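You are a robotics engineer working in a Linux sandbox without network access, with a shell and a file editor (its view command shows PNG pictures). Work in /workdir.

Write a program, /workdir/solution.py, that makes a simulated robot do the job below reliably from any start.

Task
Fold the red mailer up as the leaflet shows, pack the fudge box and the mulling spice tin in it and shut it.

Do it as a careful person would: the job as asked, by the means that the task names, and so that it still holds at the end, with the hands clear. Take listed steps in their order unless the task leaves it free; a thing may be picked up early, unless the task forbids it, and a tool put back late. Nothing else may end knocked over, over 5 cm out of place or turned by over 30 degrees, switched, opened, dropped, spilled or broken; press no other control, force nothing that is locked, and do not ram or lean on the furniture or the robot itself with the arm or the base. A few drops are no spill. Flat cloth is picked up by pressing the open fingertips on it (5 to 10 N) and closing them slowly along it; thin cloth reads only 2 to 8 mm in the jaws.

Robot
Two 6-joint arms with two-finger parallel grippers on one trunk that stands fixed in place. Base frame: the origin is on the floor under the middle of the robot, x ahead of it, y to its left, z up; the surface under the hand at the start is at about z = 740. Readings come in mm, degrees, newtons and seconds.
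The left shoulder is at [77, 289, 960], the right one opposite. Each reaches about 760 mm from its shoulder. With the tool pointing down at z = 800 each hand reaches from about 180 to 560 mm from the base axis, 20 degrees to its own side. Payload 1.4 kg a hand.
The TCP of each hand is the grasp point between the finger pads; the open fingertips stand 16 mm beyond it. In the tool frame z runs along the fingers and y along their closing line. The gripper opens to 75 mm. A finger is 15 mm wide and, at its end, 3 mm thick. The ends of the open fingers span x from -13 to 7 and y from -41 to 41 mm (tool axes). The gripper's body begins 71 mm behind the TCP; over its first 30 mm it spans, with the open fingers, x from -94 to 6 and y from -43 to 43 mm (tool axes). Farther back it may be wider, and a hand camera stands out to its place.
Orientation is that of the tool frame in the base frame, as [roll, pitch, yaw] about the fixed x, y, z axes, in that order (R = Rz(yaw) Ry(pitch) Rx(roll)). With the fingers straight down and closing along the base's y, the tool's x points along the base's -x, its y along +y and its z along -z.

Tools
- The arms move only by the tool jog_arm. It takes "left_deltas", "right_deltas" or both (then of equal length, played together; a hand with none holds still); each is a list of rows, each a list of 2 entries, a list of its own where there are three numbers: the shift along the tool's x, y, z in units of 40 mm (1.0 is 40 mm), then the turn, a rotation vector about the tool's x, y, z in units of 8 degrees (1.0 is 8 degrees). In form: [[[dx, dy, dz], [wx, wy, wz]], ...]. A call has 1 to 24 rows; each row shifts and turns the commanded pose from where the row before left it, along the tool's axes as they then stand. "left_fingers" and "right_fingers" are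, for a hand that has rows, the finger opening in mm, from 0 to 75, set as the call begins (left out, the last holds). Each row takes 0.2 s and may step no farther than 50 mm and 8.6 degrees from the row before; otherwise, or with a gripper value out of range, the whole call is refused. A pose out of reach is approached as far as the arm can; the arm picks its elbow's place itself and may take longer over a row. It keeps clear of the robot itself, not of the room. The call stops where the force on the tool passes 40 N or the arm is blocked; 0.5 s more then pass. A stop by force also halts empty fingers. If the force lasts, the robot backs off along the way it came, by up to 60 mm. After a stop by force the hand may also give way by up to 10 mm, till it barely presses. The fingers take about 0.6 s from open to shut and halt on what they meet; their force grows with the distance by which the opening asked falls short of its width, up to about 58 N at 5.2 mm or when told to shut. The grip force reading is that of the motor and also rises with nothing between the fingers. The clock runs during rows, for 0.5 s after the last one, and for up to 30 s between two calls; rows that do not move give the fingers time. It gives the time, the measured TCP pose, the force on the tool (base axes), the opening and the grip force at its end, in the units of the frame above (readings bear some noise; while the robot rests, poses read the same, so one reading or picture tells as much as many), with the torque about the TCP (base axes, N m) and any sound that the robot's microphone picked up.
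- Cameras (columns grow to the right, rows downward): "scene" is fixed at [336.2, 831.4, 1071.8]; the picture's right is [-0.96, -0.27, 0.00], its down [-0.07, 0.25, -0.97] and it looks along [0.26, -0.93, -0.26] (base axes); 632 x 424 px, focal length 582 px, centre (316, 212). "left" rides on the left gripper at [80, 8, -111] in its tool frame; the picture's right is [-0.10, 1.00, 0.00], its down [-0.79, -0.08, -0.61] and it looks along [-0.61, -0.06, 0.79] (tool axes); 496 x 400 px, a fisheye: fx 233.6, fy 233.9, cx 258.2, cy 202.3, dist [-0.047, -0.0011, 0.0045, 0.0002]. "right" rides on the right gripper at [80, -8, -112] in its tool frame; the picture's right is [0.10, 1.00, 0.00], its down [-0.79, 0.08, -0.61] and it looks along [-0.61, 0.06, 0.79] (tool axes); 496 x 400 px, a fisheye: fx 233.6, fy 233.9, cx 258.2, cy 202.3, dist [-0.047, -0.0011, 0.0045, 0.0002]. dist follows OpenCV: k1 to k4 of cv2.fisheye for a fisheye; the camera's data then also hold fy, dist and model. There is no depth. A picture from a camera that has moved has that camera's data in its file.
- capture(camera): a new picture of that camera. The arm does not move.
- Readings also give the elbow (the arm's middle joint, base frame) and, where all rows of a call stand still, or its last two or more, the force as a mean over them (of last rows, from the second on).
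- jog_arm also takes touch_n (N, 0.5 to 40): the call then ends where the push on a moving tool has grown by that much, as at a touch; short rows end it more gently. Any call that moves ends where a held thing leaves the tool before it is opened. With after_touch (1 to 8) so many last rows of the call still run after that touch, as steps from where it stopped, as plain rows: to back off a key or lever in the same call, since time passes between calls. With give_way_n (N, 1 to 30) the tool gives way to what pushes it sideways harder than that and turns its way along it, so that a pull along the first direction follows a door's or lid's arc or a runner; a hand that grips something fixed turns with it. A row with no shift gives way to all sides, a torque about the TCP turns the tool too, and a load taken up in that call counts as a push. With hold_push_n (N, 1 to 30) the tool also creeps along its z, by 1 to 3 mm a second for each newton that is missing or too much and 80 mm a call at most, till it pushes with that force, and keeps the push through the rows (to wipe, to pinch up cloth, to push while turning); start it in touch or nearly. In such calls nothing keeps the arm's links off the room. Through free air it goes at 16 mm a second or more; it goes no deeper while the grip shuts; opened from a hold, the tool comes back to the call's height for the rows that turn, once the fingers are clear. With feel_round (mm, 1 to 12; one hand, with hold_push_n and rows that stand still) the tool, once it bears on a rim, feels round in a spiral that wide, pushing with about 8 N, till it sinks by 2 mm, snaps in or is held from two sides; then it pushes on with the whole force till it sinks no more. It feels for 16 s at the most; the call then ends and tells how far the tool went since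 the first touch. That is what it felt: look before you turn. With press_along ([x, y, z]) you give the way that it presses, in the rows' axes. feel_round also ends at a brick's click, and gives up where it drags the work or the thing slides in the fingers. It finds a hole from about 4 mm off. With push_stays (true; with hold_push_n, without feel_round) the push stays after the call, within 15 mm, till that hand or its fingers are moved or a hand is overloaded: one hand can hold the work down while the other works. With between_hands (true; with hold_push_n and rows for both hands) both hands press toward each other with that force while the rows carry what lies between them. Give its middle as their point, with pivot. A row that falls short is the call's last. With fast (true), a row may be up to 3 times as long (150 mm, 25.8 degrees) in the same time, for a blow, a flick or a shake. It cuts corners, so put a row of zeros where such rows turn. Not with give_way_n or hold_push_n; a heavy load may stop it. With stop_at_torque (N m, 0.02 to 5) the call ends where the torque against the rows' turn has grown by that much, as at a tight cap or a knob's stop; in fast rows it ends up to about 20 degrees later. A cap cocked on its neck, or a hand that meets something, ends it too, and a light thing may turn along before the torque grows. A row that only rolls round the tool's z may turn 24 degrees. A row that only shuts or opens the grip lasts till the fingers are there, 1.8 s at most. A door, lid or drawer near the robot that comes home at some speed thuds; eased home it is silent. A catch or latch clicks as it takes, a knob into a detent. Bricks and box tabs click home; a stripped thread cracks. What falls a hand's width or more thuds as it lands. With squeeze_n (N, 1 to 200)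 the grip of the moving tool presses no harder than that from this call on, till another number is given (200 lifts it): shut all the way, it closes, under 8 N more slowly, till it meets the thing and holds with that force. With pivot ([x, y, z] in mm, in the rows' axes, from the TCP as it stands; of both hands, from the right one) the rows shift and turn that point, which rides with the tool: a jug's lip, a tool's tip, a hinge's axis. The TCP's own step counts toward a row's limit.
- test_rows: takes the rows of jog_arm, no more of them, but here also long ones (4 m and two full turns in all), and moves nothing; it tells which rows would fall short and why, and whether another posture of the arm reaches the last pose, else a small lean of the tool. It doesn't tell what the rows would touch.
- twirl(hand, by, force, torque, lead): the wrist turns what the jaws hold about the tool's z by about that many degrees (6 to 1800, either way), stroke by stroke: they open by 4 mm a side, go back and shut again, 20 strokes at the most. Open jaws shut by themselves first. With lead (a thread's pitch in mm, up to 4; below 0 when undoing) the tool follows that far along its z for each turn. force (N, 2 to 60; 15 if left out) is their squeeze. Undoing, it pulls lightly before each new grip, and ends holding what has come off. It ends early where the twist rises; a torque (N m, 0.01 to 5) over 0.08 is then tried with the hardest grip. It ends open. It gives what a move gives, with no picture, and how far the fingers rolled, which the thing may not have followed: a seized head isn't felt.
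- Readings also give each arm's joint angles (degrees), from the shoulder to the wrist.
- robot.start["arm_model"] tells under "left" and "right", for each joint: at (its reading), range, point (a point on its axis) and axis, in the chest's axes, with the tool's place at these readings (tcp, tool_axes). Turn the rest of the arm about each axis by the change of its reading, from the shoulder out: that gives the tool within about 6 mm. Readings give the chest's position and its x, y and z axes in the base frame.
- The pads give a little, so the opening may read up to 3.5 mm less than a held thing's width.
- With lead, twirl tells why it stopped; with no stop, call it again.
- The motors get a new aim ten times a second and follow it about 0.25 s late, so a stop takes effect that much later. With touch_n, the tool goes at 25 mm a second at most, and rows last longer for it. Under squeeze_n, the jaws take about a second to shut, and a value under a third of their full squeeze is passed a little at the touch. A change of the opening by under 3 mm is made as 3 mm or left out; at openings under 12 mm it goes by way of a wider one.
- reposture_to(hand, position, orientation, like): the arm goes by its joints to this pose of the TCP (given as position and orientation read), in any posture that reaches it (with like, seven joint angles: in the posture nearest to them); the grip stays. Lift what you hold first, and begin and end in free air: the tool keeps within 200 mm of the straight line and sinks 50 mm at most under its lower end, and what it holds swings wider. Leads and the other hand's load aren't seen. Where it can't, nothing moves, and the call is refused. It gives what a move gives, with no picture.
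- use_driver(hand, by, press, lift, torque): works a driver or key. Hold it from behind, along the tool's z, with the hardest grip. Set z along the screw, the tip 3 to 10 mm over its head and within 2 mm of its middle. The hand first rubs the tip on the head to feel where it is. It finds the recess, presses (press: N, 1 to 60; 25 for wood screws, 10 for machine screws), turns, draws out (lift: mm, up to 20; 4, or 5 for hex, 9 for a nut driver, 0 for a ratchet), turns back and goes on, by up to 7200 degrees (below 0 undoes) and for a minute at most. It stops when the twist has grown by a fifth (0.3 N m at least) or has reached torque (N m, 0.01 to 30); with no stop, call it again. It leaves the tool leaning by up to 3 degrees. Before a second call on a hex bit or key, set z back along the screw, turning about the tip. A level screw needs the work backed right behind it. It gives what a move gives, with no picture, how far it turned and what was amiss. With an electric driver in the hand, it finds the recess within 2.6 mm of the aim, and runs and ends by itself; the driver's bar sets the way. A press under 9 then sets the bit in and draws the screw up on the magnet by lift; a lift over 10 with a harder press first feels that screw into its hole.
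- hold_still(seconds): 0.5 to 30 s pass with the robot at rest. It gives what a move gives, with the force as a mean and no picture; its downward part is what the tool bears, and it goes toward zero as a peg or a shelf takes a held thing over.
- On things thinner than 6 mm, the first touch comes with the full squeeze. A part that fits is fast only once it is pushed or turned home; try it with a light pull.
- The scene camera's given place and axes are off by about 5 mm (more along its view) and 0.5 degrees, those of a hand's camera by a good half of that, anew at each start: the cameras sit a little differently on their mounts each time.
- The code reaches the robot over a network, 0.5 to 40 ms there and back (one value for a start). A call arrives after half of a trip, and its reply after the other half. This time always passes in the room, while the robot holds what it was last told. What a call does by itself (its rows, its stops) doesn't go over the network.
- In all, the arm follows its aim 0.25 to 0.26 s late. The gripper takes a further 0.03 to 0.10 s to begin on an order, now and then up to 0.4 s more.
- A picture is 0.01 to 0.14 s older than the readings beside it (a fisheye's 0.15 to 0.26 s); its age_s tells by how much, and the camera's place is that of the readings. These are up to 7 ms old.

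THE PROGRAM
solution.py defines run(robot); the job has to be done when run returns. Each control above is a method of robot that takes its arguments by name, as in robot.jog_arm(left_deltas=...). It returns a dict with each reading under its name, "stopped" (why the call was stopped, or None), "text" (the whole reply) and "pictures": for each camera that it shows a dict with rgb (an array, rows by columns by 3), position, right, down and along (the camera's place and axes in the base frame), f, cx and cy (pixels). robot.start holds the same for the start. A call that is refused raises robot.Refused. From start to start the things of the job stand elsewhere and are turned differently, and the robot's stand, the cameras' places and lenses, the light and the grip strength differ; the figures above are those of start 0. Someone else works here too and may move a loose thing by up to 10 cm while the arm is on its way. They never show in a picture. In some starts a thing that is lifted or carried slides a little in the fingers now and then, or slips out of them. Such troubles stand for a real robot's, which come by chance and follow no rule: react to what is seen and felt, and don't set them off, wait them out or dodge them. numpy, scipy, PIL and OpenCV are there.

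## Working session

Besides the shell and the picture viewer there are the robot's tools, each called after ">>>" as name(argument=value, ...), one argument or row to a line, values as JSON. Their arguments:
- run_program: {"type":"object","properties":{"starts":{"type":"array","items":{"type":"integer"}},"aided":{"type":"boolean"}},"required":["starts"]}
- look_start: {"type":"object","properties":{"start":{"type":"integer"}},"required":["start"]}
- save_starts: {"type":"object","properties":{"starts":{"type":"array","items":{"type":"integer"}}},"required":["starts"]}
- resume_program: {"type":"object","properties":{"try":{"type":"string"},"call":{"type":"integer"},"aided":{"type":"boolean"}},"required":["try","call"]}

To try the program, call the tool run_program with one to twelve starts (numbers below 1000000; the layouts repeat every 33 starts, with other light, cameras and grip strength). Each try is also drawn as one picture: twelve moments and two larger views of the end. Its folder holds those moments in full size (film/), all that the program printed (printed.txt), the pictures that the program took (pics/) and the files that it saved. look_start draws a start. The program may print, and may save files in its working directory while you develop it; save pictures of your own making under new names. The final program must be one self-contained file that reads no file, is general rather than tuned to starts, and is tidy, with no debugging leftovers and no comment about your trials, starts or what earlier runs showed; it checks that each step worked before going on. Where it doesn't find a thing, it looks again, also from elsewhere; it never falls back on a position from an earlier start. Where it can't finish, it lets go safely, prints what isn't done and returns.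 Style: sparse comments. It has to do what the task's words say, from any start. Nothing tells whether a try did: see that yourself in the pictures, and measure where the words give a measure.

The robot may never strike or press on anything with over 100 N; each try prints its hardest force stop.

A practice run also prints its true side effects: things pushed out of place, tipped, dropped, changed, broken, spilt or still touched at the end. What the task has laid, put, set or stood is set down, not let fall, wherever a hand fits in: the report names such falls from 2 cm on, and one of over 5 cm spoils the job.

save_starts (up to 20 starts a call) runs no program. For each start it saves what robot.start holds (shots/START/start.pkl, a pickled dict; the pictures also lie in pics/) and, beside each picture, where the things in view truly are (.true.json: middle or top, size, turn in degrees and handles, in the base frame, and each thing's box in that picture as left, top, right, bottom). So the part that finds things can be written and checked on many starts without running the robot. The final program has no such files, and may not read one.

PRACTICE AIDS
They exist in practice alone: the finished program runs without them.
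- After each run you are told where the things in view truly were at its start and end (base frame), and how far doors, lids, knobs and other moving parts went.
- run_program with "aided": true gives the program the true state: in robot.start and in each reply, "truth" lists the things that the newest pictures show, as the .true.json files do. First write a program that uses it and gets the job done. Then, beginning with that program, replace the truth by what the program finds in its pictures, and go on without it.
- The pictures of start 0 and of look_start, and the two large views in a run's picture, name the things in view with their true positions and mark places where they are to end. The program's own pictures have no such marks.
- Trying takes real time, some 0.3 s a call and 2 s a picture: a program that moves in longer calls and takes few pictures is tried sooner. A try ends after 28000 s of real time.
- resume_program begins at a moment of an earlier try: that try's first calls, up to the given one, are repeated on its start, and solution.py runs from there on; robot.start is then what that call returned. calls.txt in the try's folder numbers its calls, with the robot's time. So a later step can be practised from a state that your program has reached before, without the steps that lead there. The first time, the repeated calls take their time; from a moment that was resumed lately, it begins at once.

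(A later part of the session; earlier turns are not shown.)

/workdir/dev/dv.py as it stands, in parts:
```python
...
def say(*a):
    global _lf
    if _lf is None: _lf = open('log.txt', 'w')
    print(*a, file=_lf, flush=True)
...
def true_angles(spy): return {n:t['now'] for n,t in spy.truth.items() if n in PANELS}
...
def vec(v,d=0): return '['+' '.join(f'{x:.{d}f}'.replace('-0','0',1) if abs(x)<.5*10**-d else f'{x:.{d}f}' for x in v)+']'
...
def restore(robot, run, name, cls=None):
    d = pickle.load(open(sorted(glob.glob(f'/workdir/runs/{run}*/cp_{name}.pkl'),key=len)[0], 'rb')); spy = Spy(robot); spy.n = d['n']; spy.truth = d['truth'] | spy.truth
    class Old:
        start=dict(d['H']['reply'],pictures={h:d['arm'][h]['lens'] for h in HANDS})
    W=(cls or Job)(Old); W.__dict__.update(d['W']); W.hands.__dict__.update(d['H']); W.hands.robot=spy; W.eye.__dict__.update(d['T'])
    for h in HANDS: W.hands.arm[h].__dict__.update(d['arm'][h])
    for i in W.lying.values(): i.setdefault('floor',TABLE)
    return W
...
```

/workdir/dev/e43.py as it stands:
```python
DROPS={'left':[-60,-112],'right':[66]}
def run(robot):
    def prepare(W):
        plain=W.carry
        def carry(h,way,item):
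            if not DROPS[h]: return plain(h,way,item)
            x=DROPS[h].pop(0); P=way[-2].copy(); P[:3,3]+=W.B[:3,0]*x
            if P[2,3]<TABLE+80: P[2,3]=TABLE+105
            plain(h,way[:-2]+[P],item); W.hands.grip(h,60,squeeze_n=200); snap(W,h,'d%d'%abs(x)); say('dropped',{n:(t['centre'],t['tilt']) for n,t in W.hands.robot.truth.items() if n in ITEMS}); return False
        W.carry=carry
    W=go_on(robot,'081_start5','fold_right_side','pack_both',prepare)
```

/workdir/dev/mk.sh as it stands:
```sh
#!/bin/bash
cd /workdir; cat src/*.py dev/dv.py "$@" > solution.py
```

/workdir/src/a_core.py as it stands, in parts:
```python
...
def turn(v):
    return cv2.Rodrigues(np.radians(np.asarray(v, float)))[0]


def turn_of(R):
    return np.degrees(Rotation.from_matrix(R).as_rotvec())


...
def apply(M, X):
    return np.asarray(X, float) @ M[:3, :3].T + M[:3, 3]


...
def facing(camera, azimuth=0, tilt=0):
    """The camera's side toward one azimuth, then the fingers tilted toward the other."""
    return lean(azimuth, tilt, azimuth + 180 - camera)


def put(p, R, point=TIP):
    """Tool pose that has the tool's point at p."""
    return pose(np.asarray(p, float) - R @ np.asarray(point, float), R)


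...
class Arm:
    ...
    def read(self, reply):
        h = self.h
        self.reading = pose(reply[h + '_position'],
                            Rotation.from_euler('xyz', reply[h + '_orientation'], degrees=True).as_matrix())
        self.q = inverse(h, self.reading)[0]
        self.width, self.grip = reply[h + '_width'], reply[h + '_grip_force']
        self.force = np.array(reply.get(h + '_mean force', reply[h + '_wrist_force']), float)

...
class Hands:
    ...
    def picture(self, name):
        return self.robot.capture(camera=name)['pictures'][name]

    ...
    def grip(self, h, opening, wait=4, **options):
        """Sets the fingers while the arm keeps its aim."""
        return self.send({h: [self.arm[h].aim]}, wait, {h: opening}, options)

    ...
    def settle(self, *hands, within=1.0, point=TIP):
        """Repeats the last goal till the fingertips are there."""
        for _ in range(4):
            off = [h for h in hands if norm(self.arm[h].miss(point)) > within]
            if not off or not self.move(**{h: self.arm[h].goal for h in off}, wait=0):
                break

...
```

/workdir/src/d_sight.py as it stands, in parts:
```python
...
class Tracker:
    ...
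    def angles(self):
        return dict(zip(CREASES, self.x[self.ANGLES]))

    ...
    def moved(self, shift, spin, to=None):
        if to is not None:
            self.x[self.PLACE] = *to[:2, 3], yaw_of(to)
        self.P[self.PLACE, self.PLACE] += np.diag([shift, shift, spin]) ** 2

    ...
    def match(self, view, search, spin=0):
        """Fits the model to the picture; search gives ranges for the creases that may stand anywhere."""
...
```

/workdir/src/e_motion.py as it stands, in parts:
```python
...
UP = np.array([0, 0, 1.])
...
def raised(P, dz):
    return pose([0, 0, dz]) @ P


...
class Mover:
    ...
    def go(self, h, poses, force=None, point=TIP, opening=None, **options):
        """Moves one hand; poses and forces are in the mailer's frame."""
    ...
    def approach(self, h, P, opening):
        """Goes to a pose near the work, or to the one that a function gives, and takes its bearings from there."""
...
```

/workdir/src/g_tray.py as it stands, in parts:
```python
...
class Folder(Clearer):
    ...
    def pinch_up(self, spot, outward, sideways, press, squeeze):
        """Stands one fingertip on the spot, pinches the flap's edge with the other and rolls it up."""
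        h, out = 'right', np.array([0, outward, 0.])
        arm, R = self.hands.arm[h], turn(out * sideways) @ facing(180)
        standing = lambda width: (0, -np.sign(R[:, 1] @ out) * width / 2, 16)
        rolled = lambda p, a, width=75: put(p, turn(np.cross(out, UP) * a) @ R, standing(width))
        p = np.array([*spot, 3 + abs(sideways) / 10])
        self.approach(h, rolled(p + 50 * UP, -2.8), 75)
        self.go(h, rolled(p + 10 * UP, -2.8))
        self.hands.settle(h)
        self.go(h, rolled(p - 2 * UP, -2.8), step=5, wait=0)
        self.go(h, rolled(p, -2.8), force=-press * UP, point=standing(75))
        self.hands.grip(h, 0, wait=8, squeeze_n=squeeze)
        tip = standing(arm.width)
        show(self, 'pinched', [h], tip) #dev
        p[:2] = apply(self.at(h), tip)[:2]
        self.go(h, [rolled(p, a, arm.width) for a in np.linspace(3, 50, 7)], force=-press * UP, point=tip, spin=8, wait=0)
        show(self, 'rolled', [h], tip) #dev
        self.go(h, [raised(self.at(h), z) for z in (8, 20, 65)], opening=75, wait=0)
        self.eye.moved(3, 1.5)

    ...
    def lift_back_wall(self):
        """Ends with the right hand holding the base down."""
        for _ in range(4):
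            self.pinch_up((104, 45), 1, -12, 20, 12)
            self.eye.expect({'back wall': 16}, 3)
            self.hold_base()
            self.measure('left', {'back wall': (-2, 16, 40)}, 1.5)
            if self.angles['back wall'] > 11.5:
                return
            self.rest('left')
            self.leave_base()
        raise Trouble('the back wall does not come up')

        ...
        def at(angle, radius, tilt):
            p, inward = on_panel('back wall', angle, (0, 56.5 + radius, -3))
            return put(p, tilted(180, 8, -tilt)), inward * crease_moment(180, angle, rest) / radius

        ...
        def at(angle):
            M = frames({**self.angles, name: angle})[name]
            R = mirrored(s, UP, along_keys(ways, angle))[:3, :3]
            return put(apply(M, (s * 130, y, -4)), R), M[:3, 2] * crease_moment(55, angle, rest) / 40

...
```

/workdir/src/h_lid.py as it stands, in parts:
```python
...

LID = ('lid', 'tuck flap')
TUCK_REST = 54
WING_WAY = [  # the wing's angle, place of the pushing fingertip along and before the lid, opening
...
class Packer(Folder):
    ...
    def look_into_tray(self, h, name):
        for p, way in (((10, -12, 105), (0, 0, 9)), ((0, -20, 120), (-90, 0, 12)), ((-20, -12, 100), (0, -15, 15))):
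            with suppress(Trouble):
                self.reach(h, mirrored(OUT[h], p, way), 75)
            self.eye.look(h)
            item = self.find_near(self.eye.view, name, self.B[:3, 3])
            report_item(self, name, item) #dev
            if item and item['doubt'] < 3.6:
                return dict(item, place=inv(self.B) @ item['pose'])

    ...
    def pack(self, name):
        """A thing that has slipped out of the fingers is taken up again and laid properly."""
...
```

View /workdir/dev/a.png

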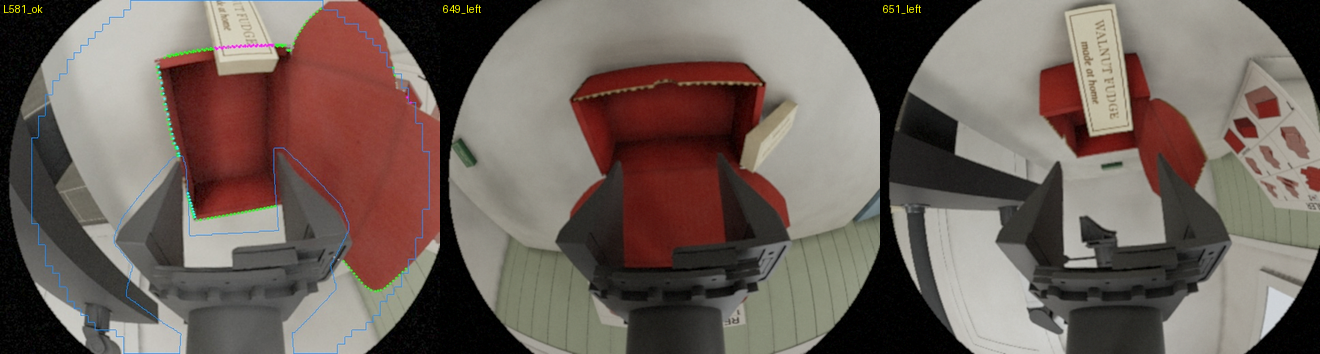

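```bash
cd /workdir; python - <<'E'
s=open('src/h_lid.py').read()
s=s.replace('''        for p, way in (((10, -12, 105), (0, 0, 9)), ((0, -20, 120), (-90, 0, 12)), ((-20, -12, 100), (0, -15, 15))):
''','''        for p, way in TRAY_VIEWS:
''')
s=s.replace("LID = ('lid', 'tuck flap')\n","TRAY_VIEWS = [((10, -12, 105), (0, 0, 9)), ((105, -12, 150), (0, 0, 9)), ((0, -20, 125), (-90, 0, 12)), ((-20, -12, 105), (0, -15, 15))]\nLID = ('lid', 'tuck flap')\n")
open('src/h_lid.py','w').write(s)
E
for f in runs/081_*/log.txt runs/077_*/log.txt; do echo "$(basename $(dirname $f)) $(grep 'CHECKPOINT lift_front' $f | grep -o '\[[0-9]* -*[0-9]* -*[0-9]*\]' | tail -1)"; awk '/CHECKPOINT lift_front/{f=1} /b127/{f=0} f' $f | grep -E "pinched|rolled|look l" | sed -E 's/\[[0-9]+\] pinched r:\[([^]]+)\] e\[([^]]+)\].* (w[0-9.]+)( g[0-9]+)?.*/  P \1 \3\4/; s/\[[0-9]+\] rolled  r:\[([^]]+)\].* (w[0-9.]+)( g[0-9]+)? .*/>\1 \2/; s/.*look l .*( B=[^ ]+).*/\1;/' | grep -v look | tr '\n' ' '; echo; done | cut -c1-420
```

```text
081_start10 [380 -153 5]
  P 106 48 8 w68.9 g12 >106 52 6 w57.0  B=16~0(16); 
081_start12 [383 -152 5]
  P 103 47 6 w71.9 g12 >102 45 4 w63.4  B=20~1(20); 
081_start19 [374 -152 5]
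  P 106 49 7 w70.3 g13 >102 52 3 w57.0  B=18~0(18); 
081_start25 [378 -155 3]
  P 105 49 6 w69.8 g13 >105 49 4 w60.8  B=18~0(18); 
081_start27 [375 -155 4]
  P 106 51 2 w70.0 g11 >105 39 -9 w38.3  B=0~1(1);   P 104 47 2 w73.3 g8 >102 46 -4 w56.1  B=19~0(19); 
081_start29 [385 -152 8]
  P 103 47 6 w71.3 g12 >103 35 -6 w29.7  B=0~1(0);   P 103 46 6 w71.3 g12 >103 41 0 w47.2  B=0~1(0);   P 105 48 6 w70.2 g13 >106 48 5 w61.3  B=18~0(18); 
081_start3 [379 -155 2]
  P 108 49 8 w68.0 g9 >107 41 0 w39.8  B=0~0(0);   P 106 49 7 w70.0 g11 >104 42 0 w45.9  B=1~0(0);   P 105 52 7 w66.4 g12 >104 43 -2 w34.4  B=4~1(4);   P 105 49 8 w68.3 g12 >104 50 6 w60.2  B=19~0(19); 
081_start30 [375 -150 8]
  P 105 49 4 w69.7 g12 >105 30 -15 w9.0  B=0~0(0);   P 106 49 4 w67.8 g12 >104 52 1 w56.1  B=17~0(17); 
081_start34 

081_start4 [390 -153 8]
  P 106 48 7 w69.7 g14 >106 42 -1 w44.5  B=8~0(8);   P 102 68 1 w46.2 g12 >100 55 -12 w0.0  B=7~8(7);  B=7~1(7);   P 103 48 1 w70.8 g9 >104 50 -1 w56.0  B=18~0(18); 
081_start5 [374 -155 2]
  P 107 49 7 w68.9 g10 >105 42 -2 w40.3  B=1~1(-0);   P 107 49 7 w69.6 g9 >107 37 -6 w27.6  B=1~0(-0);   P 105 48 6 w69.8 g8 >104 43 -1 w44.9  B=1~0(0);   P 105 50 7 w70.1 g10 >105 43 0 w44.9  B=0~0(0);   P 105 50 6 w67.4 g11 >104 43 -2 w43.0  B=0~0(1);   P 106 47 6 w69.8 g14 >105 51 2 w56.2  B=17~0(17); 
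081_start6 [379 -154 4]
  P 106 47 7 w71.2 g10 >106 37 -4 w36.4  B=1~0(-0);   P 106 49 7 w70.8 g12 >106 37 -7 w28.4  B=0~0(1);   P 106 51 7 w69.6 g8 >106 49 4 w61.6  B=19~0(19); 
077_start0 [392 -165 8]
  P 105 47 7 w68.5 g10 >106 51 6 w56.1  B=18~1(18); 
077_start1 [381 -155 3]
  P 106 48 4 w71.2 g13 >102 41 -5 w44.8  B=6~0(6);   P 104 49 5 w71.2 g9 >100 51 0 w56.0  B=21~0(21); 
077_start11 [383 -153 6]
  P 105 49 5 w69.8 g11 >104 40 -3 w39.8  B=2~0(2);   P 105 49 5 w68.8 g9 >103 53 2 w56.2  B=18~0(18); 
077_start18 [383 -151 5]
  P 106 49 6 w69.1 g8 >104 47 5 w61.8  B=18~1(18); 
077_start3 [372 -154 2]
  P 106 50 8 w68.3 g9 >105 39 -5 w27.4  B=0~0(-0);   P 105 48 7 w70.3 g12 >105 42 1 w48.4  B=3~0(2);   P 106 50 7 w68.9 g8 >105 50 5 w59.9  B=18~0(18); 
077_start30 

077_start5 

077_start7 [373 -154 3]
  P 105 48 4 w70.7 g8 >103 49 1 w57.9  B=17~1(17); 
```

```bash
cd /workdir; awk '/CHECKPOINT lift_front/{f=1} /b127/{f=0} f' runs/081_start5/log.txt | grep -E "pinched|rolled" | cut -c1-150 | head -12; for f in runs/081_*/log.txt; do awk '/CHECKPOINT lay_out/{f=1} /CHECKPOINT lift_front/{f=0} f' $f | grep -E "pinched|rolled|look r.*F=" | sed -E 's/\[[0-9]+\] pinched r:\[([^]]+)\] e\[([^]]+)\].* (w[0-9.]+)( g[0-9]+)?.*/  P \3/; s/\[[0-9]+\] rolled  r:\[([^]]+)\].* (w[0-9.]+)( g[0-9]+)? .*/> \2/; s/.*look r .*( F=[^ ]+).*/\1;/' | tr '\n' ' '; echo; done
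cat > dev/e44.py <<'E'
def trial(self,spot,sideways,press,squeeze,pre,upto,outward=1):
    h, out = 'right', np.array([0, outward, 0.])
    arm, R = self.hands.arm[h], turn(out * sideways) @ facing(180)
    standing = lambda width: (0, -np.sign(R[:, 1] @ out) * width / 2, 16)
    rolled = lambda p, a, width=75: put(p, turn(np.cross(out, UP) * a) @ R, standing(width))
    p = np.array([*spot, 3 + abs(sideways) / 10])
    self.approach(h, rolled(p + 50 * UP, pre), 75)
    self.go(h, rolled(p + 10 * UP, pre)); self.hands.settle(h)
    self.go(h, rolled(p - 2 * UP, pre), step=5, wait=0)
    self.go(h, rolled(p, pre), force=-press * UP, point=standing(75))
    ang=lambda: turn_of(self.at(h)[:3,:3]@R.T)
    a0=ang()
    self.hands.grip(h, 0, wait=8, squeeze_n=squeeze)
    tip = standing(arm.width); w0=arm.width; a1=ang()
    p[:2] = apply(self.at(h), tip)[:2]
    self.go(h, [rolled(p, a, arm.width) for a in np.linspace(3, upto, 2)], force=-press * UP, point=tip, spin=8, wait=0)
    self.hands.picture('scene'); t=true_angles(self.hands.robot)
    say('T',spot,sideways,press,squeeze,pre,'roll',vec(a0,1),vec(a1,1),vec(ang(),1),'w',w0,arm.width,'y',round(p[1]),'B',t['back wall'],'ear',t['right back ear'])
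    self.go(h, rolled(p, 0, arm.width), force=-press * UP, point=tip)
    self.go(h, [raised(self.at(h), z) for z in (8, 20, 50)], opening=75, wait=0, squeeze_n=200)
    self.eye.moved(3, 1.5)
def run(robot):
    W=restore(robot,'081_start5','lift_front_wall')
    for rep in range(2):
        for sw,pre in ((-12,-2.8),(-12,-4.5),(-12,-6.5),(-12,-1.5),(-4,-2.8),(-4,-4.5),(-20,-4.5)):
            try: trial(W,(104,45),sw,20,12,pre,12)
            except Trouble as e: say('T',e)
E
dev/mk.sh dev/e44.py
```

```text
[99] pinched r:[107 49 7] e[3 1 3] f[0 0 -20] w68.9 g10 |  | [-1.1 -0.2 0.0]
[100] rolled  r:[105 42 -2] e[-2 -7 -7] f[0 0 -20] w40.3 |  | [-0.9 0.2 -0.1]
[118] pinched r:[107 49 7] e[3 1 3] f[0 0 -20] w69.6 g9 |  | [-1.4 -0.1 0.0]
[119] rolled  r:[107 37 -6] e[0 -11 -10] f[0 0 -20] w27.6 |  | [-1.1 2.0 -0.3]
[137] pinched r:[105 48 6] e[1 0 2] f[0 0 -20] w69.8 g8 |  | [-1.0 0.7 0.0]
[138] rolled  r:[104 43 -1] e[-1 -5 -5] f[0 0 -20] w44.9 |  | [-0.9 1.0 0.0]
[154] pinched r:[105 50 7] e[1 3 3] f[0 0 -20] w70.1 g10 |  | [-1.3 1.2 0.1]
[155] rolled  r:[105 43 0] e[0 -7 -4] f[0 0 -20] w44.9 |  | [-1.2 1.8 0.0]
[176] pinched r:[105 50 6] e[1 1 2] f[0 0 -20] w67.4 g11 |  | [-1.2 -1.2 -0.1]
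[177] rolled  r:[104 43 -2] e[0 -6 -6] f[0 0 -20] w43.0 |  | [-1.0 -0.9 0.0]
[195] pinched r:[106 47 6] e[2 0 1] f[0 0 -20] w69.8 g14 |  | [-2.7 0.8 -0.1]
[196] rolled  r:[105 51 2] e[0 4 -2] f[0 0 -20] w56.2 g5 | B=49 rbe=8 | [-3.6 -2.9 -0.3]
  P w69.3 > w47.5  F=24~1(22); 
  P w70.0 > w58.4  F=24~1(23); 
  P w68.5 > w48.8  F=19~1(18);   P w64.8 > w55.5  F=34~1(32); 
  P w69.8 > w58.5  F=23~1(22);   P w61.2 > w53.8  F=36~1(35); 
  P w71.6 > w42.9  F=15~1(14);   P w65.0 > w57.1  F=31~1(30); 
  P w68.3 > w59.1  F=22~1(21);   P w46.7 > w30.8  F=52~1(52); 
  P w69.7 > w55.2  F=19~1(20);   P w60.8 > w54.3  F=35~1(34); 
  P w70.0 > w34.5  F=20~1(19);   P w64.7 > w54.6  F=33~1(33); 

  P w69.2 > w50.4  F=19~1(18);   P w64.1 > w54.9  F=33~1(32); 
  P w69.6 > w39.6  F=20~1(19);   P w64.1 > w54.7  F=35~1(34); 
  P w68.4 > w40.4  F=19~1(16);   P w64.8 > w56.2  F=34~1(32); 
```

>>> resume_program(
  try="081_start5",
  call=91,
  aided=true,
)

```text
start 5: the program ran to its end; ended at 424 s after 188 calls; force stops 0; side effects: none; picture: runs/084_start5/film.png
truly, at the start (base frame, mm): red mailer middle [306.0, -35.0, 741.0], turned -109.0 degrees; fudge box middle [405.0, 353.0, 749.0], turned -28.0 degrees; red mailer inside top [309.0, -37.0, 743.0], turned -109.0 degrees; mulling spice tin middle [578.0, -286.0, 749.0], turned 71.0 degrees; red mailer left inner wall middle [369.0, 148.0, 741.0], turned to 0.0 degrees (shut 90.0, open 0.0); red mailer left wall top middle [357.0, 116.0, 741.0], turned to 0.0 degrees (shut 90.0, open 0.0); red mailer left outer wall middle [346.0, 83.0, 741.0], turned to -0.0 degrees (shut 90.0, open 0.0); red mailer left front ear middle [261.0, 101.0, 741.0], turned to -0.0 degrees (shut 90.0, open 0.0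); red mailer left back ear middle [425.0, 45.0, 741.0], turned to 0.0 degrees (shut 90.0, open 0.0); red mailer front wall middle [223.0, -7.0, 741.0], turned to 0.0 degrees (shut 90.0, open 0.0); red mailer left lid wing middle [505.0, 7.0, 741.0], turned to 0.0 degrees (shut 90.0, open 0.0); red mailer back wall middle [389.0, -64.0, 741.0], turned to -0.0 degrees (shut 90.0, open 0.0); red mailer lid middle [471.0, -92.0, 741.0], turned to -0.0 degrees (shut 90.0, open 0.0); red mailer right inner wall middle [242.0, -219.0, 741.0], turned to 0.0 degrees (shut 90.0, open 0.0); red mailer right front ear middle [186.0, -116.0, 741.0], turned to -0.0 degrees (shut 90.0, open 0.0); red mailer right outer wall middle [265.0, -154.0, 741.0], turned to -0.0 degrees (shut 90.0, open 0.0)
truly, at the end (base frame, mm): red mailer middle [375.0, -147.0, 742.0], turned 5.0 degrees; fudge box middle [401.0, 479.0, 749.0], turned 0.0 degrees; red mailer inside top [375.0, -143.0, 743.0], turned 5.0 degrees; mulling spice tin middle [398.0, -483.0, 749.0], turned 180.0 degrees; red mailer right back ear middle [482.0, -51.0, 742.0], turned to 0.8 degrees (shut 90.0, open 0.0); red mailer right lid wing middle [465.0, 36.0, 742.0], turned to 0.7 degrees (shut 90.0, open 0.0); red mailer right outer wall middle [499.0, -137.0, 741.0], turned to 0.0 degrees (shut 90.0, open 0.0); red mailer back wall middle [368.0, -60.0, 742.0], turned to -0.0 degrees (shut 90.0, open 0.0); red mailer right wall top middle [534.0, -134.0, 742.0], turned to 0.1 degrees (shut 90.0, open 0.0); red mailer right inner wall middle [568.0, -131.0, 742.0], turned to 0.1 degrees (shut 90.0, open 0.0); red mailer lid middle [360.0, 26.0, 742.0], turned to 0.0 degrees (shut 90.0, open 0.0); red mailer right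 front ear middle [496.0, -219.0, 758.0], turned to 0.0 degrees (shut 90.0, open 0.0); red mailer front wall middle [382.0, -230.0, 759.0], turned to 33.0 degrees (shut 90.0, open 0.0); red mailer tuck flap middle [353.0, 109.0, 742.0], turned to 0.1 degrees (shut 90.0, open 0.0); red mailer left back ear middle [253.0, -71.0, 742.0], turned to 0.0 degrees (shut 90.0, open 0.0); red mailer left lid wing middle [255.0, 18.0, 742.0], turned to 0.5 degrees (shut 90.0, open 0.0)
truly, parts that move: red mailer left inner wall turns from 90 (shut) to 0 (open) degrees: 0 at the start, 0 to 0 on the way, -0 at the end; red mailer left wall top turns from 90 (shut) to 0 (open) degrees: 0 at the start, 0 to 0.1 on the way, 0 at the end; red mailer left outer wall turns from 90 (shut) to 0 (open) degrees: -0 at the start, -0 to 0.1 on the way, 0.1 at the end; red mailer left front ear turns from 90 (shut) to 0 (open) degrees: -0 at the start, -0 to 0.1 on the way, 0.1 at the end; red mailer left back ear turns from 90 (shut) to 0 (open) degrees: 0 at the start, 0 to 0 on the way, 0 at the end; red mailer front wall turns from 90 (shut) to 0 (open) degrees: 0 at the start, 0 to 72.5 on the way, 33 at the end; red mailer left lid wing turns from 90 (shut) to 0 (open) degrees: 0 at the start, 0 to 0.5 on the way, 0.5 at the end; red mailer back wall turns from 90 (shut) to 0 (open) degrees: -0 at the start, -0.1 to 14 on the way, -0 at the end
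```

```bash
cd /workdir; grep "^T\|!" runs/084_start5/log.txt | cut -c1-170
```

```text
T (104, 45) -12 20 12 -2.8 roll [-2.1 -0.4 0.0] [-2.3 -0.4 0.0] [11.2 -1.1 0.0] w 69.4 68.9 y 49 B 13.4 ear 9.4
T (104, 45) -12 20 12 -4.5 roll [-2.3 0.6 -0.4] [-2.3 0.5 -0.4] [11.3 -1.0 -0.4] w 71.3 69.4 y 49 B 13.4 ear 8.4
T (104, 45) -12 20 12 -6.5 roll [-2.6 1.5 -0.9] [-2.8 1.2 -0.7] [11.1 -0.7 -0.3] w 62.6 61.4 y 57 B 12.7 ear 7.2
T (104, 45) -12 20 12 -1.5 roll [-1.2 -0.4 0.1] [-1.7 -0.1 0.0] [11.1 -0.5 0.1] w 71.5 70.8 y 47 B 13.6 ear 8.4
T (104, 45) -4 20 12 -2.8 roll [-2.3 0.2 -0.1] [-2.4 0.3 -0.1] [10.6 -0.7 -0.3] w 71.8 70.8 y 47 B 13.7 ear 8.7
T (104, 45) -4 20 12 -4.5 roll [-2.7 1.1 -0.5] [-2.6 1.1 -0.6] [10.6 -0.7 -0.3] w 71.8 69.4 y 48 B 0.9 ear 0.3
T (104, 45) -20 20 12 -4.5 roll [-2.5 0.2 -0.8] [-2.5 0.5 -0.7] [11.2 -0.6 -0.5] w 68.6 67.0 y 50 B 13.2 ear 10.5
T (104, 45) -12 20 12 -2.8 roll [-2.3 -0.7 0.1] [-2.4 -0.5 0.1] [11.6 -0.6 -0.2] w 71.5 69.4 y 48 B 13.9 ear 10.6
T (104, 45) -12 20 12 -4.5 roll [-2.5 0.6 -0.1] [-2.6 0.8 -0.2] [11.1 -0.7 -0.2] w 71.0 55.7 y 48 B 0.5 ear 0.3
T (104, 45) -12 20 12 -6.5 roll [-2.8 1.2 -0.9] [-3.0 0.9 -0.6] [11.3 -1.2 -0.4] w 61.2 60.7 y 58 B 13.0 ear 6.9
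T (104, 45) -12 20 12 -1.5 roll [-1.4 -0.5 0.1] [-1.8 -0.2 0.0] [11.3 -0.6 -0.3] w 72.2 55.7 y 46 B 0.6 ear 0.3
T (104, 45) -4 20 12 -2.8 roll [-2.6 0.2 0.0] [-2.6 0.3 0.0] [10.7 -0.2 0.0] w 71.8 54.7 y 47 B 0.4 ear 0.2
T (104, 45) -4 20 12 -4.5 roll [-2.7 1.0 -0.4] [-2.7 1.1 -0.4] [10.3 -0.5 -0.5] w 71.0 70.6 y 48 B 13.2 ear 5.4
T (104, 45) -20 20 12 -4.5 roll [-2.6 0.9 -0.6] [-2.6 0.9 -0.4] [10.9 -0.9 -0.5] w 69.1 67.7 y 50 B 14.0 ear 6.7
```

```bash
cd /workdir; python - <<'E'
s=open('dev/e44.py').read()
s=s[:s.index('def run')]+'''def run(robot):
    W=restore(robot,'081_start5','lift_front_wall')
    plan=list(product((7,10,13,17),(-12,-22),(-3.2,-6),(104,108)))*2; np.random.default_rng(1).shuffle(plan)
    for sq,sw,pre,x in plan:
        try: trial(W,(x,45),sw,20,sq,pre,12.5)
        except Trouble as e: say('T',e)
'''
open('dev/e44.py','w').write(s)
E
dev/mk.sh dev/e44.py
```

```text
(no output)
```

>>> resume_program(
  try="081_start5",
  call=91,
  aided=true,
)

```text
start 5: the program ran to its end; ended at 1310 s after 707 calls; force stops 0; side effects: gift box on the floor; picture: runs/085_start5/film.png
truly, at the start (base frame, mm): red mailer middle [306.0, -35.0, 741.0], turned -109.0 degrees; fudge box middle [405.0, 353.0, 749.0], turned -28.0 degrees; red mailer inside top [309.0, -37.0, 743.0], turned -109.0 degrees; mulling spice tin middle [578.0, -286.0, 749.0], turned 71.0 degrees; red mailer left inner wall middle [369.0, 148.0, 741.0], turned to 0.0 degrees (shut 90.0, open 0.0); red mailer left wall top middle [357.0, 116.0, 741.0], turned to 0.0 degrees (shut 90.0, open 0.0); red mailer left outer wall middle [346.0, 83.0, 741.0], turned to -0.0 degrees (shut 90.0, open 0.0); red mailer left front ear middle [261.0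, 101.0, 741.0], turned to -0.0 degrees (shut 90.0, open 0.0); red mailer left back ear middle [425.0, 45.0, 741.0], turned to 0.0 degrees (shut 90.0, open 0.0); red mailer front wall middle [223.0, -7.0, 741.0], turned to 0.0 degrees (shut 90.0, open 0.0); red mailer left lid wing middle [505.0, 7.0, 741.0], turned to 0.0 degrees (shut 90.0, open 0.0); red mailer back wall middle [389.0, -64.0, 741.0], turned to -0.0 degrees (shut 90.0, open 0.0); red mailer lid middle [471.0, -92.0, 741.0], turned to -0.0 degrees (shut 90.0, open 0.0); red mailer right inner wall middle [242.0, -219.0, 741.0], turned to 0.0 degrees (shut 90.0, open 0.0); red mailer right front ear middle [186.0, -116.0, 741.0], turned to -0.0 degrees (shut 90.0, open 0.0); red mailer right outer wall middle [265.0, -154.0, 741.0], turned to -0.0 degrees (shut 90.0, open 0.0)
truly, at the end (base frame, mm): red mailer middle [-217.0, -490.0, 17.0], turned 130.0 degrees; fudge box middle [401.0, 479.0, 749.0], turned 0.0 degrees; red mailer inside top [-214.0, -487.0, 15.0], turned 130.0 degrees; mulling spice tin middle [404.0, -515.0, 749.0], turned -157.0 degrees
truly, parts that move: red mailer left inner wall turns from 90 (shut) to 0 (open) degrees: 0 at the start, 0 to 0 on the way, -0 at the end; red mailer left wall top turns from 90 (shut) to 0 (open) degrees: 0 at the start, 0 to 0 on the way, 0 at the end; red mailer left outer wall turns from 90 (shut) to 0 (open) degrees: -0 at the start, -0.8 to 0.1 on the way, -0.8 at the end; red mailer left front ear turns from 90 (shut) to 0 (open) degrees: -0 at the start, -0 to 0.1 on the way, 0.1 at the end; red mailer left back ear turns from 90 (shut) to 0 (open) degrees: 0 at the start, -0.2 to 0.3 on the way, -0.2 at the end; red mailer front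 wall turns from 90 (shut) to 0 (open) degrees: 0 at the start, 0 to 33.5 on the way, 32.2 at the end; red mailer left lid wing turns from 90 (shut) to 0 (open) degrees: 0 at the start, 0 to 0.5 on the way, 0.3 at the end; red mailer back wall turns from 90 (shut) to 0 (open) degrees: -0 at the start, -7.1 to 14.1 on the way, -0 at the end
```

```bash
cd /workdir; python - <<'E'
import re,collections,numpy as np
R=[]
for l in open('runs/085_start5/log.txt'):
    m=re.match(r'T \((\d+), 45\) (\S+) 20 (\S+) (\S+) .* w (\S+) (\S+) y (\d+) B (\S+) ear (\S+)',l)
    if m: R.append([float(x) for x in m.groups()])
    elif l.startswith('T'): print(l)
R=np.array(R); ok=R[:,7]>7; print(len(R),ok.mean())
for k,n in enumerate('x sw sq pre'.split()): print(n,{v:'%d/%d'%(ok[R[:,k]==v].sum(),(R[:,k]==v).sum()) for v in sorted(set(R[:,k]))})
print(R[~ok][:,:8].round(1).tolist())
E
```

```text
T the mailer cannot be made out

T the mailer cannot be made out

T the mailer cannot be made out

T the mailer cannot be made out

T the mailer cannot be made out

T the mailer cannot be made out

T the mailer cannot be made out

T the mailer cannot be made out

T the mailer cannot be made out

T the mailer cannot be made out

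T the mailer cannot be made out

T the mailer cannot be made out

T the mailer cannot be made out

T the mailer cannot be made out

T the mailer cannot be made out

T the mailer cannot be made out

T the mailer cannot be made out

T the mailer cannot be made out

T the mailer cannot be made out

T the mailer cannot be made out

T the mailer cannot be made out

T the mailer cannot be made out

T the mailer cannot be made out

T the mailer cannot be made out

T the mailer cannot be made out

T the mailer cannot be made out

T the mailer cannot be made out

T the mailer cannot be made out

T the mailer cannot be made out

T the mailer cannot be made out

T the mailer cannot be made out

T the mailer cannot be made out

T the mailer cannot be made out

T the mailer cannot be made out

T the mailer cannot be made out

T the mailer cannot be made out

T the mailer cannot be made out

T the mailer cannot be made out

T the mailer cannot be made out

T the mailer cannot be made out

T the mailer cannot be made out

T the mailer cannot be made out

T the mailer cannot be made out

T the mailer cannot be made out

T the mailer cannot be made out

T the mailer cannot be made out

T the mailer cannot be made out

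T the mailer cannot be made out

T the mailer cannot be made out

T the mailer cannot be made out

T the mailer cannot be made out

13 0.38461538461538464
x {np.float64(104.0): '1/6', np.float64(108.0): '4/7'}
sw {np.float64(-22.0): '1/5', np.float64(-12.0): '4/8'}
sq {np.float64(7.0): '1/4', np.float64(10.0): '0/1', np.float64(13.0): '0/1', np.float64(17.0): '4/7'}
pre {np.float64(-6.0): '2/7', np.float64(-3.2): '3/6'}
[[108.0, -22.0, 7.0, -3.2, 0.0, 0.0, 86.0, -0.0], [104.0, -12.0, 17.0, -6.0, 0.0, 0.0, 92.0, 0.6], [104.0, -22.0, 17.0, -6.0, 0.0, 0.0, 84.0, 1.4], [108.0, -12.0, 7.0, -6.0, 0.0, 0.0, 82.0, 2.8], [104.0, -22.0, 7.0, -6.0, 56.4, 0.0, 71.0, 5.4], [108.0, -22.0, 10.0, -6.0, 0.0, 0.0, 86.0, 0.9], [104.0, -12.0, 17.0, -3.2, 69.1, 55.2, 59.0, 0.8], [104.0, -12.0, 13.0, -3.2, 67.2, 29.5, 59.0, 0.7]]
```

```bash
cd /workdir; head -n 48 runs/085_start5/log.txt | cut -c1-165
```

```text
[93] look r ok 139/0/142 s7 d[1.2 -1.1 -1.4 0.2 0.0 -0.1]  | [-1.1 -0.8 -0.1]
T (108, 45) -22 20 17 -3.2 roll [-2.1 0.3 -0.2] [-2.2 0.6 -0.2] [12.3 -0.1 0.2] w 67.0 61.7 y 53 B 13.2 ear 10.8
[103] look r BAD 13/113/132 s15 B=0~0(-4) ro=0~0(-7) | [-4.8 -14.6 -0.3] tilt3
[103] look r BAD 39/83/139 s20 F=31~4(33) B=0~0(-4) ro=0~0(-7) | [-4.8 -14.6 -0.3] tilt3
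[103] look r LOST 28/102/141 s3 F=35~7(33) B=-0~0(-4) ro=0~0(-7) | [-4.8 -14.6 -0.3] tilt3
[105] look r BAD 14/230/249 s12 F=35~1(32) | [-75.1 -75.5 14.0]
[105] look r BAD 26/207/242 s34 F=32~4(32) | [-75.1 -75.5 14.0]
[105] look r ok 166/0/168 s13 d[40.5 87.9 99.6 7.3 -10.8 6.7]  | [-1.3 1.1 -0.7]
[107] look r ok 140/0/143 s3 d[-0.1 0.1 -0.1 0.0 0.1 -0.1]  | [-1.2 0.9 -0.6]
T (104, 45) -12 20 17 -3.2 roll [-2.3 -0.3 0.1] [-2.3 0.0 0.1] [12.7 -0.5 0.0] w 70.1 61.4 y 50 B 14.1 ear 11.1
[120] look r BAD 4/139/145 s17 rbe=-0~0(4) | [4.1 -16.8 -0.1] tilt12
[120] look r BAD 34/106/148 s27 F=31~4(32) rbe=-0~0(4) | [4.1 -16.8 -0.1] tilt12
[120] look r LOST 50/136/201 s10 F=36~7(32) rbe=-0~0(4) | [4.1 -16.8 -0.1] tilt12
[121] look r BAD 9/131/145 s26 rbe=-0~0(4) | [4.0 -16.6 -0.1] tilt12
[121] look r BAD 33/107/149 s26 F=31~4(32) rbe=-0~0(4) | [4.0 -16.6 -0.1] tilt12
[121] look r LOST 52/137/201 s10 F=35~7(32) rbe=-0~0(4) | [4.0 -16.6 -0.1] tilt12
[123] look r BAD 24/145/188 s18 rbe=-0~0(-4) ro=0~0(-11) | [-100.9 -90.3 -0.8] tilt17
[123] look r BAD 28/166/204 s10 F=31~4(32) rbe=-0~0(-4) ro=0~0(-11) | [-100.9 -90.3 -0.8] tilt17
[123] look r LOST 35/153/200 s2 F=30~7(32) rbe=-0~0(-4) ro=0~0(-11) | [-100.9 -90.3 -0.8] tilt17
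[125] look r BAD 0/309/333 s4  | [-85.7 -120.2 12.3]
[125] look r BAD 12/272/319 s6 F=25~4(31) | [-85.7 -120.2 12.3]
[125] look r ok 129/0/187 s12 d[-37.5 37.4 124.3 1.1 -12.0 3.6] F=30~7(31) | [-2.6 -3.2 -0.3]
[127] look r ok 136/0/139 s3 d[1.5 0.1 0.1 0.0 0.0 0.0]  | [-3.0 -1.8 -0.4]
   ! 131 ["right hand out of reach, approached as far as the arm can: row 1 (row 1: the arm would meet the robot's body; short by 18.0 mm and 4.0 degrees)"]
   ! 134 ["right hand out of reach, approached as far as the arm can: row 1 (row 1: the arm would meet the robot's body; short by 9.0 mm and 2.0 degrees)"]
T (108, 45) -22 20 7 -3.2 roll [-2.5 0.1 -0.1] [-1.5 -0.6 0.2] [-0.3 -0.5 0.0] w 0.0 0.0 y 86 B -0.0 ear 0.0
   ! 137 ["right hand out of reach, approached as far as the arm can: row 1 (row 1: the arm would meet the robot's body; short by 9.0 mm and 2.0 degrees)"]
[141] look r BAD 116/0/123 s51  | [-11.0 -19.8 -5.8]
[141] look r ok 117/0/123 s9 d[19.0 1.7 0.0 -0.4 3.7 -3.4]  | [-3.1 -1.2 -0.7]
[143] look r ok 125/0/137 s4 d[0.6 0.1 0.0 0.0 0.1 -0.1]  | [-2.6 -0.6 -0.6]
T (108, 45) -12 20 17 -3.2 roll [-2.4 -0.1 -0.4] [-2.4 0.2 -0.3] [11.7 0.3 -0.5] w 69.8 69.1 y 48 B 14.0 ear 11.5
[156] look r ok 125/1/142 s1 d[-1.4 -0.6 -0.4 0.1 -0.2 0.2]  | [-3.6 -0.9 -0.7]
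   ! 162 ["right hand out of reach, approached as far as the arm can: row 2 (row 2: the arm would meet the robot's body; short by 6.0 mm and 1.0 degrees)"]
T (104, 45) -12 20 17 -6 roll [-4.5 0.3 -0.4] [-2.5 0.2 -0.1] [13.1 0.4 -0.3] w 0.0 0.0 y 92 B 0.6 ear 0.0
[170] look r BAD 127/0/132 s82  | [-16.2 -22.0 -7.2] tilt1
[170] look r ok 130/0/133 s16 d[19.3 4.7 3.0 -0.9 5.3 -3.1] F=34~1(31) | [-1.4 -1.3 -1.0] tilt1
[172] look r ok 136/1/141 s3 d[0.0 -0.5 -0.4 0.0 0.2 0.0] F=34~1(31) | [-1.3 -1.5 -0.9] tilt1
   ! 176 ["right hand out of reach, approached as far as the arm can: row 1 (row 1: the arm would meet the robot's body; short by 12.0 mm and 3.0 degrees)"]
   ! 179 ["right hand out of reach, approached as far as the arm can: row 2 (row 2: the arm would meet the robot's body; short by 34.0 mm and 8.0 degrees)"]
T (104, 45) -22 20 17 -6 roll [-5.3 -0.2 -0.4] [-4.9 -0.2 -0.3] [-3.7 0.1 -0.5] w 0.0 0.0 y 84 B 1.4 ear -0.1
   ! 182 ["right hand out of reach, approached as far as the arm can: row 2 (row 2: the arm would meet the robot's body; short by 32.0 mm and 7.0 degrees)"]
[186] look r BAD 110/1/123 s54 rfe=0~0(3) | [-11.8 -22.1 -4.5] tilt1
[186] look r ok 111/2/123 s9 d[19.6 5.0 2.3 -0.5 2.8 -2.5] rfe=0~0(3) | [-1.7 -2.5 -0.7] tilt1
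[188] look r ok 129/1/142 s2 d[0.1 0.1 0.0 0.0 0.1 -0.1] rfe=0~0(3) | [-1.5 -2.5 -0.6] tilt1
T (108, 45) -12 20 7 -6 roll [-3.7 -0.6 -0.9] [-2.7 -0.6 -0.2] [11.9 -0.1 -0.3] w 56.6 56.4 y 62 B 10.8 ear 11.0
[200] look r ok 129/1/141 s1 d[-1.4 -0.5 -0.4 0.1 -0.5 0.4]  | [-2.3 -2.6 -0.8]
T (108, 45) -12 20 17 -6 roll [-4.3 -0.4 -0.6] [-2.6 -0.5 -0.3] [11.9 0.1 -0.6] w 55.2 55.2 y 64 B 12.9 ear -1.0
[214] look r BAD 9/126/146 s29 B=0~0(-7) | [-2.6 -18.3 -0.5] tilt8
```

```bash
cd /workdir; python - <<'E'
s=open('src/g_tray.py').read()
s=s.replace('''        self.approach(h, rolled(p + 50 * UP, -2.8), 75)
''','''        tipped = self.angles['back wall'] > 2.5  # the lid's weight then tips the blank, which misleads the eye
        (self.reach if tipped else self.approach)(h, rolled(p + 50 * UP, -2.8), 75)
''')
s=s.replace('''        for _ in range(4):
            self.pinch_up((104, 45), 1, -12, 20, 12)
''','''        for squeeze, x in product((12, 14, 10), (107, 104)):
            self.pinch_up((x, 46), 1, -12, 20, squeeze)
''')
open('src/g_tray.py','w').write(s)
E
for n in 19 29 3; do echo == $n; awk '/CHECKPOINT fold_wings/{f=1} f' runs/081_start$n/log.txt | awk '/ p74/{g=1} g' | grep -v "p79\|p85\|p74" | sed -E 's/ f\[[^]]*\]//; s/ w6[0-9.]+//' | cut -c1-150; done
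```

```text
== 19
[423] p91     r:[13 -16 64] e[-2 0 -1] | L=91 T=88 | [3.1 -2.8 -0.6]
[424] p91     r:[14 -15 65] e[-1 1 0] |  | [3.1 -2.8 -0.6]
[427] look r ok 259/7/278 s3 d[-5.6 -3.3 -1.2 -0.6 0.6 -0.3] L=88~1(91) T=89~1(88) | [3.0 -1.0 0.2]
[428] look r ok 264/6/283 s1 d[0.5 0.4 -0.3 0.1 0.0 0.1] L=87~1(91) | [3.4 -1.5 0.1]
[430] look r ok 233/3/249 s9 d[-2.0 -0.4 -0.1 -0.1 -0.2 0.2] L=87~1(91) | [3.5 0.7 -0.1]
[432] p91     r:[21 -32 63] e[6 -9 -1] |  | [3.5 0.8 0.0]
[433] p91     r:[20 -32 63] e[5 -9 -1] |  | [3.5 0.8 0.0]
[436] look r ok 268/6/283 s0 d[1.3 1.1 -0.1 0.1 0.0 0.0] L=87~1(92) T=89~1(88) | [4.0 -0.7 -0.1]
[437] look r ok 264/7/283 s1 d[0.0 0.0 0.0 0.0 0.0 0.0] L=87~1(92) | [4.0 -0.7 -0.1]
[439] look r ok 240/6/300 s3 d[-1.0 -0.2 0.0 0.0 -0.1 0.0] L=87~1(92) | [4.0 0.2 -0.1]
[441] p91     r:[24 -34 63] e[9 -10 -1] |  | [4.0 0.2 -0.1]
[442] p91     r:[22 -33 63] e[7 -9 -1] |  | [4.0 0.2 -0.1]
[445] look r ok 281/6/297 s0 d[0.0 0.2 0.6 -0.1 0.2 0.0] L=87~1(92) T=89~1(88) | [3.1 -1.0 0.1]
[446] look r ok 284/5/298 s0 d[0.0 0.0 0.0 0.0 0.0 0.0] L=87~1(92) | [3.1 -1.1 0.1]
[448] look r ok 236/3/249 s3 d[-1.1 -0.4 -0.9 0.0 -0.1 0.1] L=87~1(92) | [3.7 0.2 0.0]
[450] p91     r:[24 -35 63] e[9 -12 -1] |  | [3.7 0.2 0.0]
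[451] p91     r:[23 -34 64] e[8 -11 0] |  | [3.7 0.2 0.0]
[454] look r ok 277/6/295 s0 d[0.5 0.5 1.1 -0.1 0.1 0.0] L=88~1(92) T=88~1(88) | [2.5 -1.1 0.1]
[455] look r ok 277/7/298 s1 d[0.2 0.0 -0.1 0.0 0.0 0.1] L=87~1(92) | [2.7 -1.0 0.1]
CHECKPOINT shut 081_start19 455 t=760 cpu=46 {'cap': (83, 76), 'jog': (360, 1243), 'rep': (12, 23)} [394 2 -91] B=91 F=89 lbe=90? lfe=90 li=88? lw=95 
[456] END     l:[-367 -115 175] e[-1 -3 1] w34.4 r:[373 -96 173] e[-1 0 -1] |  | [2.7 -1.1 0.1]
== 29
[481] p91     r:[14 -21 64] e[-1 0 0] | L=91 T=88 | [-2.4 -6.2 -1.0]
[482] p91     r:[15 -19 65] e[0 2 1] |  | [-2.4 -6.2 -1.0]
[485] look r ok 277/11/296 s2 d[-6.0 -5.1 -2.3 -1.2 1.4 -0.2] F=92~0(89) L=92~6(91) T=85~6(88) | [-3.0 -7.0 0.8]
[487] look r ok 259/8/273 s4 d[2.6 2.1 2.0 0.7 -0.8 0.2] F=92~0(89) L=87~1(91) | [-3.9 -5.3 -0.3]
[489] look r ok 245/6/261 s4 d[-1.3 -0.2 -0.4 0.0 0.1 -0.1] F=92~0(89) L=87~1(91) | [-3.9 -4.3 -0.2]
[491] p91     r:[24 -35 63] e[9 -11 -1] |  | [-3.9 -4.4 -0.2]
[492] p91     r:[24 -33 64] e[9 -10 0] |  | [-3.9 -4.3 -0.3]
[495] look r ok 263/16/287 s1 d[-1.9 -1.3 -1.8 -0.6 0.7 -0.1] F=92~0(89) L=90~4(92) T=86~3(88) | [-3.4 -6.4 0.6]
[496] look r ok 266/24/297 s1 d[0.6 0.7 0.0 0.1 0.0 0.0] F=92~0(89) L=87~1(92) | [-3.3 -7.0 0.5]
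[498] look r ok 240/4/281 s10 d[-2.1 -0.5 0.3 -0.1 -0.2 0.3] F=92~0(89) L=87~0(92) | [-3.2 -4.5 0.2]
[500] p91     r:[23 -32 63] e[8 -9 -1] |  | [-3.1 -4.6 0.3]
[501] p91     r:[23 -32 64] e[8 -8 0] |  | [-3.1 -4.6 0.3]
[504] look r ok 273/8/290 s1 d[-0.2 0.0 -0.1 -0.2 0.3 0.0] F=92~0(89) L=89~5(92) T=88~4(88) | [-3.4 -6.2 0.7]
[506] look r ok 274/6/293 s7 d[4.4 2.5 1.4 0.6 -0.5 0.3] F=92~0(89) L=87~1(92) | [-3.9 -6.9 -0.1]
[508] look r ok 247/3/278 s11 d[-2.3 0.2 -0.2 -0.1 -0.1 0.0] F=92~0(89) L=87~1(92) | [-4.2 -4.6 -0.3]
[510] p91     r:[23 -32 63] e[8 -9 -1] |  | [-4.1 -4.7 -0.3]
[511] p91     r:[22 -32 63] e[7 -9 -1] |  | [-4.1 -4.7 -0.3]
[514] look r ok 286/6/298 s1 d[-2.6 -1.8 -1.6 -0.6 0.7 -0.2] L=87~1(92) T=89~1(88) | [-3.8 -6.3 0.7]
[515] look r ok 288/5/302 s0 d[-0.1 0.2 -0.1 0.0 0.0 0.0] L=87~1(92) | [-3.6 -6.5 0.7]
CHECKPOINT shut 081_start29 515 t=867 cpu=50 {'cap': (94, 78), 'jog': (413, 1415), 'rep': (8, 17)} [402 -3 -93] B=91 F=89 lbe=90? lfe=90? li=89? lw=94
[516] END     l:[-368 -129 174] e[-1 0 0] w34.3 r:[373 -94 173] e[1 -1 -1] |  | [-3.6 -6.5 0.7]
== 3
[478] p91     r:[16 -15 64] e[1 1 0] | L=91 T=88 | [-1.4 -1.8 0.2]
[479] p91     r:[15 -15 65] e[0 1 1] |  | [-1.4 -1.8 0.1]
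[482] look r ok 254/17/280 s1 d[-1.7 -1.1 -0.2 -0.3 0.4 -0.1] F=92~0(89) L=90~4(91) T=86~4(88) | [-2.0 -2.5 0.7]
[483] look r ok 261/19/294 s1 d[-0.9 -0.6 -0.3 -0.1 0.2 0.0] F=92~0(89) L=87~1(91) | [-2.1 -2.4 0.9]
[485] look r ok 207/4/223 s8 d[-2.0 0.1 -0.2 -0.1 -0.2 0.1] L=87~1(91) | [-2.3 -0.2 0.7]
[487] p91     r:[24 -33 63] e[9 -10 0] |  | [-2.3 -0.1 0.7]
[488] p91     r:[23 -33 64] e[8 -9 0] |  | [-2.3 -0.1 0.7]
[491] look r ok 260/8/282 s1 d[1.3 1.0 0.3 0.1 0.0 0.1] L=87~3(92) T=89~3(88) | [-2.3 -1.5 0.6]
[492] look r ok 268/6/284 s1 d[-0.2 0.0 0.1 0.0 0.0 0.0] L=87~1(92) | [-2.4 -1.5 0.6]
[494] look r ok 208/5/224 s2 d[-0.9 0.2 0.1 0.0 -0.1 0.0] L=87~1(92) | [-2.6 -0.5 0.6]
[496] p91     r:[24 -34 63] e[9 -10 0] |  | [-2.6 -0.5 0.6]
[497] p91     r:[24 -33 64] e[9 -9 0] |  | [-2.6 -0.4 0.6]
[500] look r ok 274/9/293 s0 d[0.3 0.0 -0.3 -0.1 0.2 0.0] L=87~3(92) T=88~3(88) | [-2.5 -1.4 0.8]
[501] look r ok 265/7/285 s0 d[0.1 0.2 0.2 0.0 0.0 0.0] L=87~1(92) | [-2.6 -1.5 0.8]
[503] look r ok 236/6/253 s1 d[-0.6 0.2 0.1 0.0 -0.1 0.0] L=87~1(92) | [-2.8 -0.8 0.7]
[505] p91     r:[25 -35 64] e[10 -11 0] |  | [-2.8 -0.8 0.7]
[506] p91     r:[24 -34 64] e[9 -10 0] |  | [-2.8 -0.8 0.7]
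[509] look r ok 261/8/281 s0 d[-0.7 0.0 0.6 0.0 0.0 -0.1] L=87~1(92) T=89~1(88) | [-3.4 -0.8 0.7]
[510] look r ok 266/6/286 s1 d[1.1 0.6 -0.6 0.1 0.0 0.1] L=87~1(92) | [-2.6 -1.6 0.6]
CHECKPOINT shut 081_start3 510 t=868 cpu=50 {'cap': (92, 78), 'jog': (410, 1373), 'rep': (8, 19)} [397 -2 -92] B=91 F=89 lbe=90? lfe=90? li=88? lw=94 
[511] END     l:[-368 -120 175] e[0 0 1] w34.2 r:[372 -94 173] e[1 0 -1] |  | [-2.6 -1.6 0.7]
```

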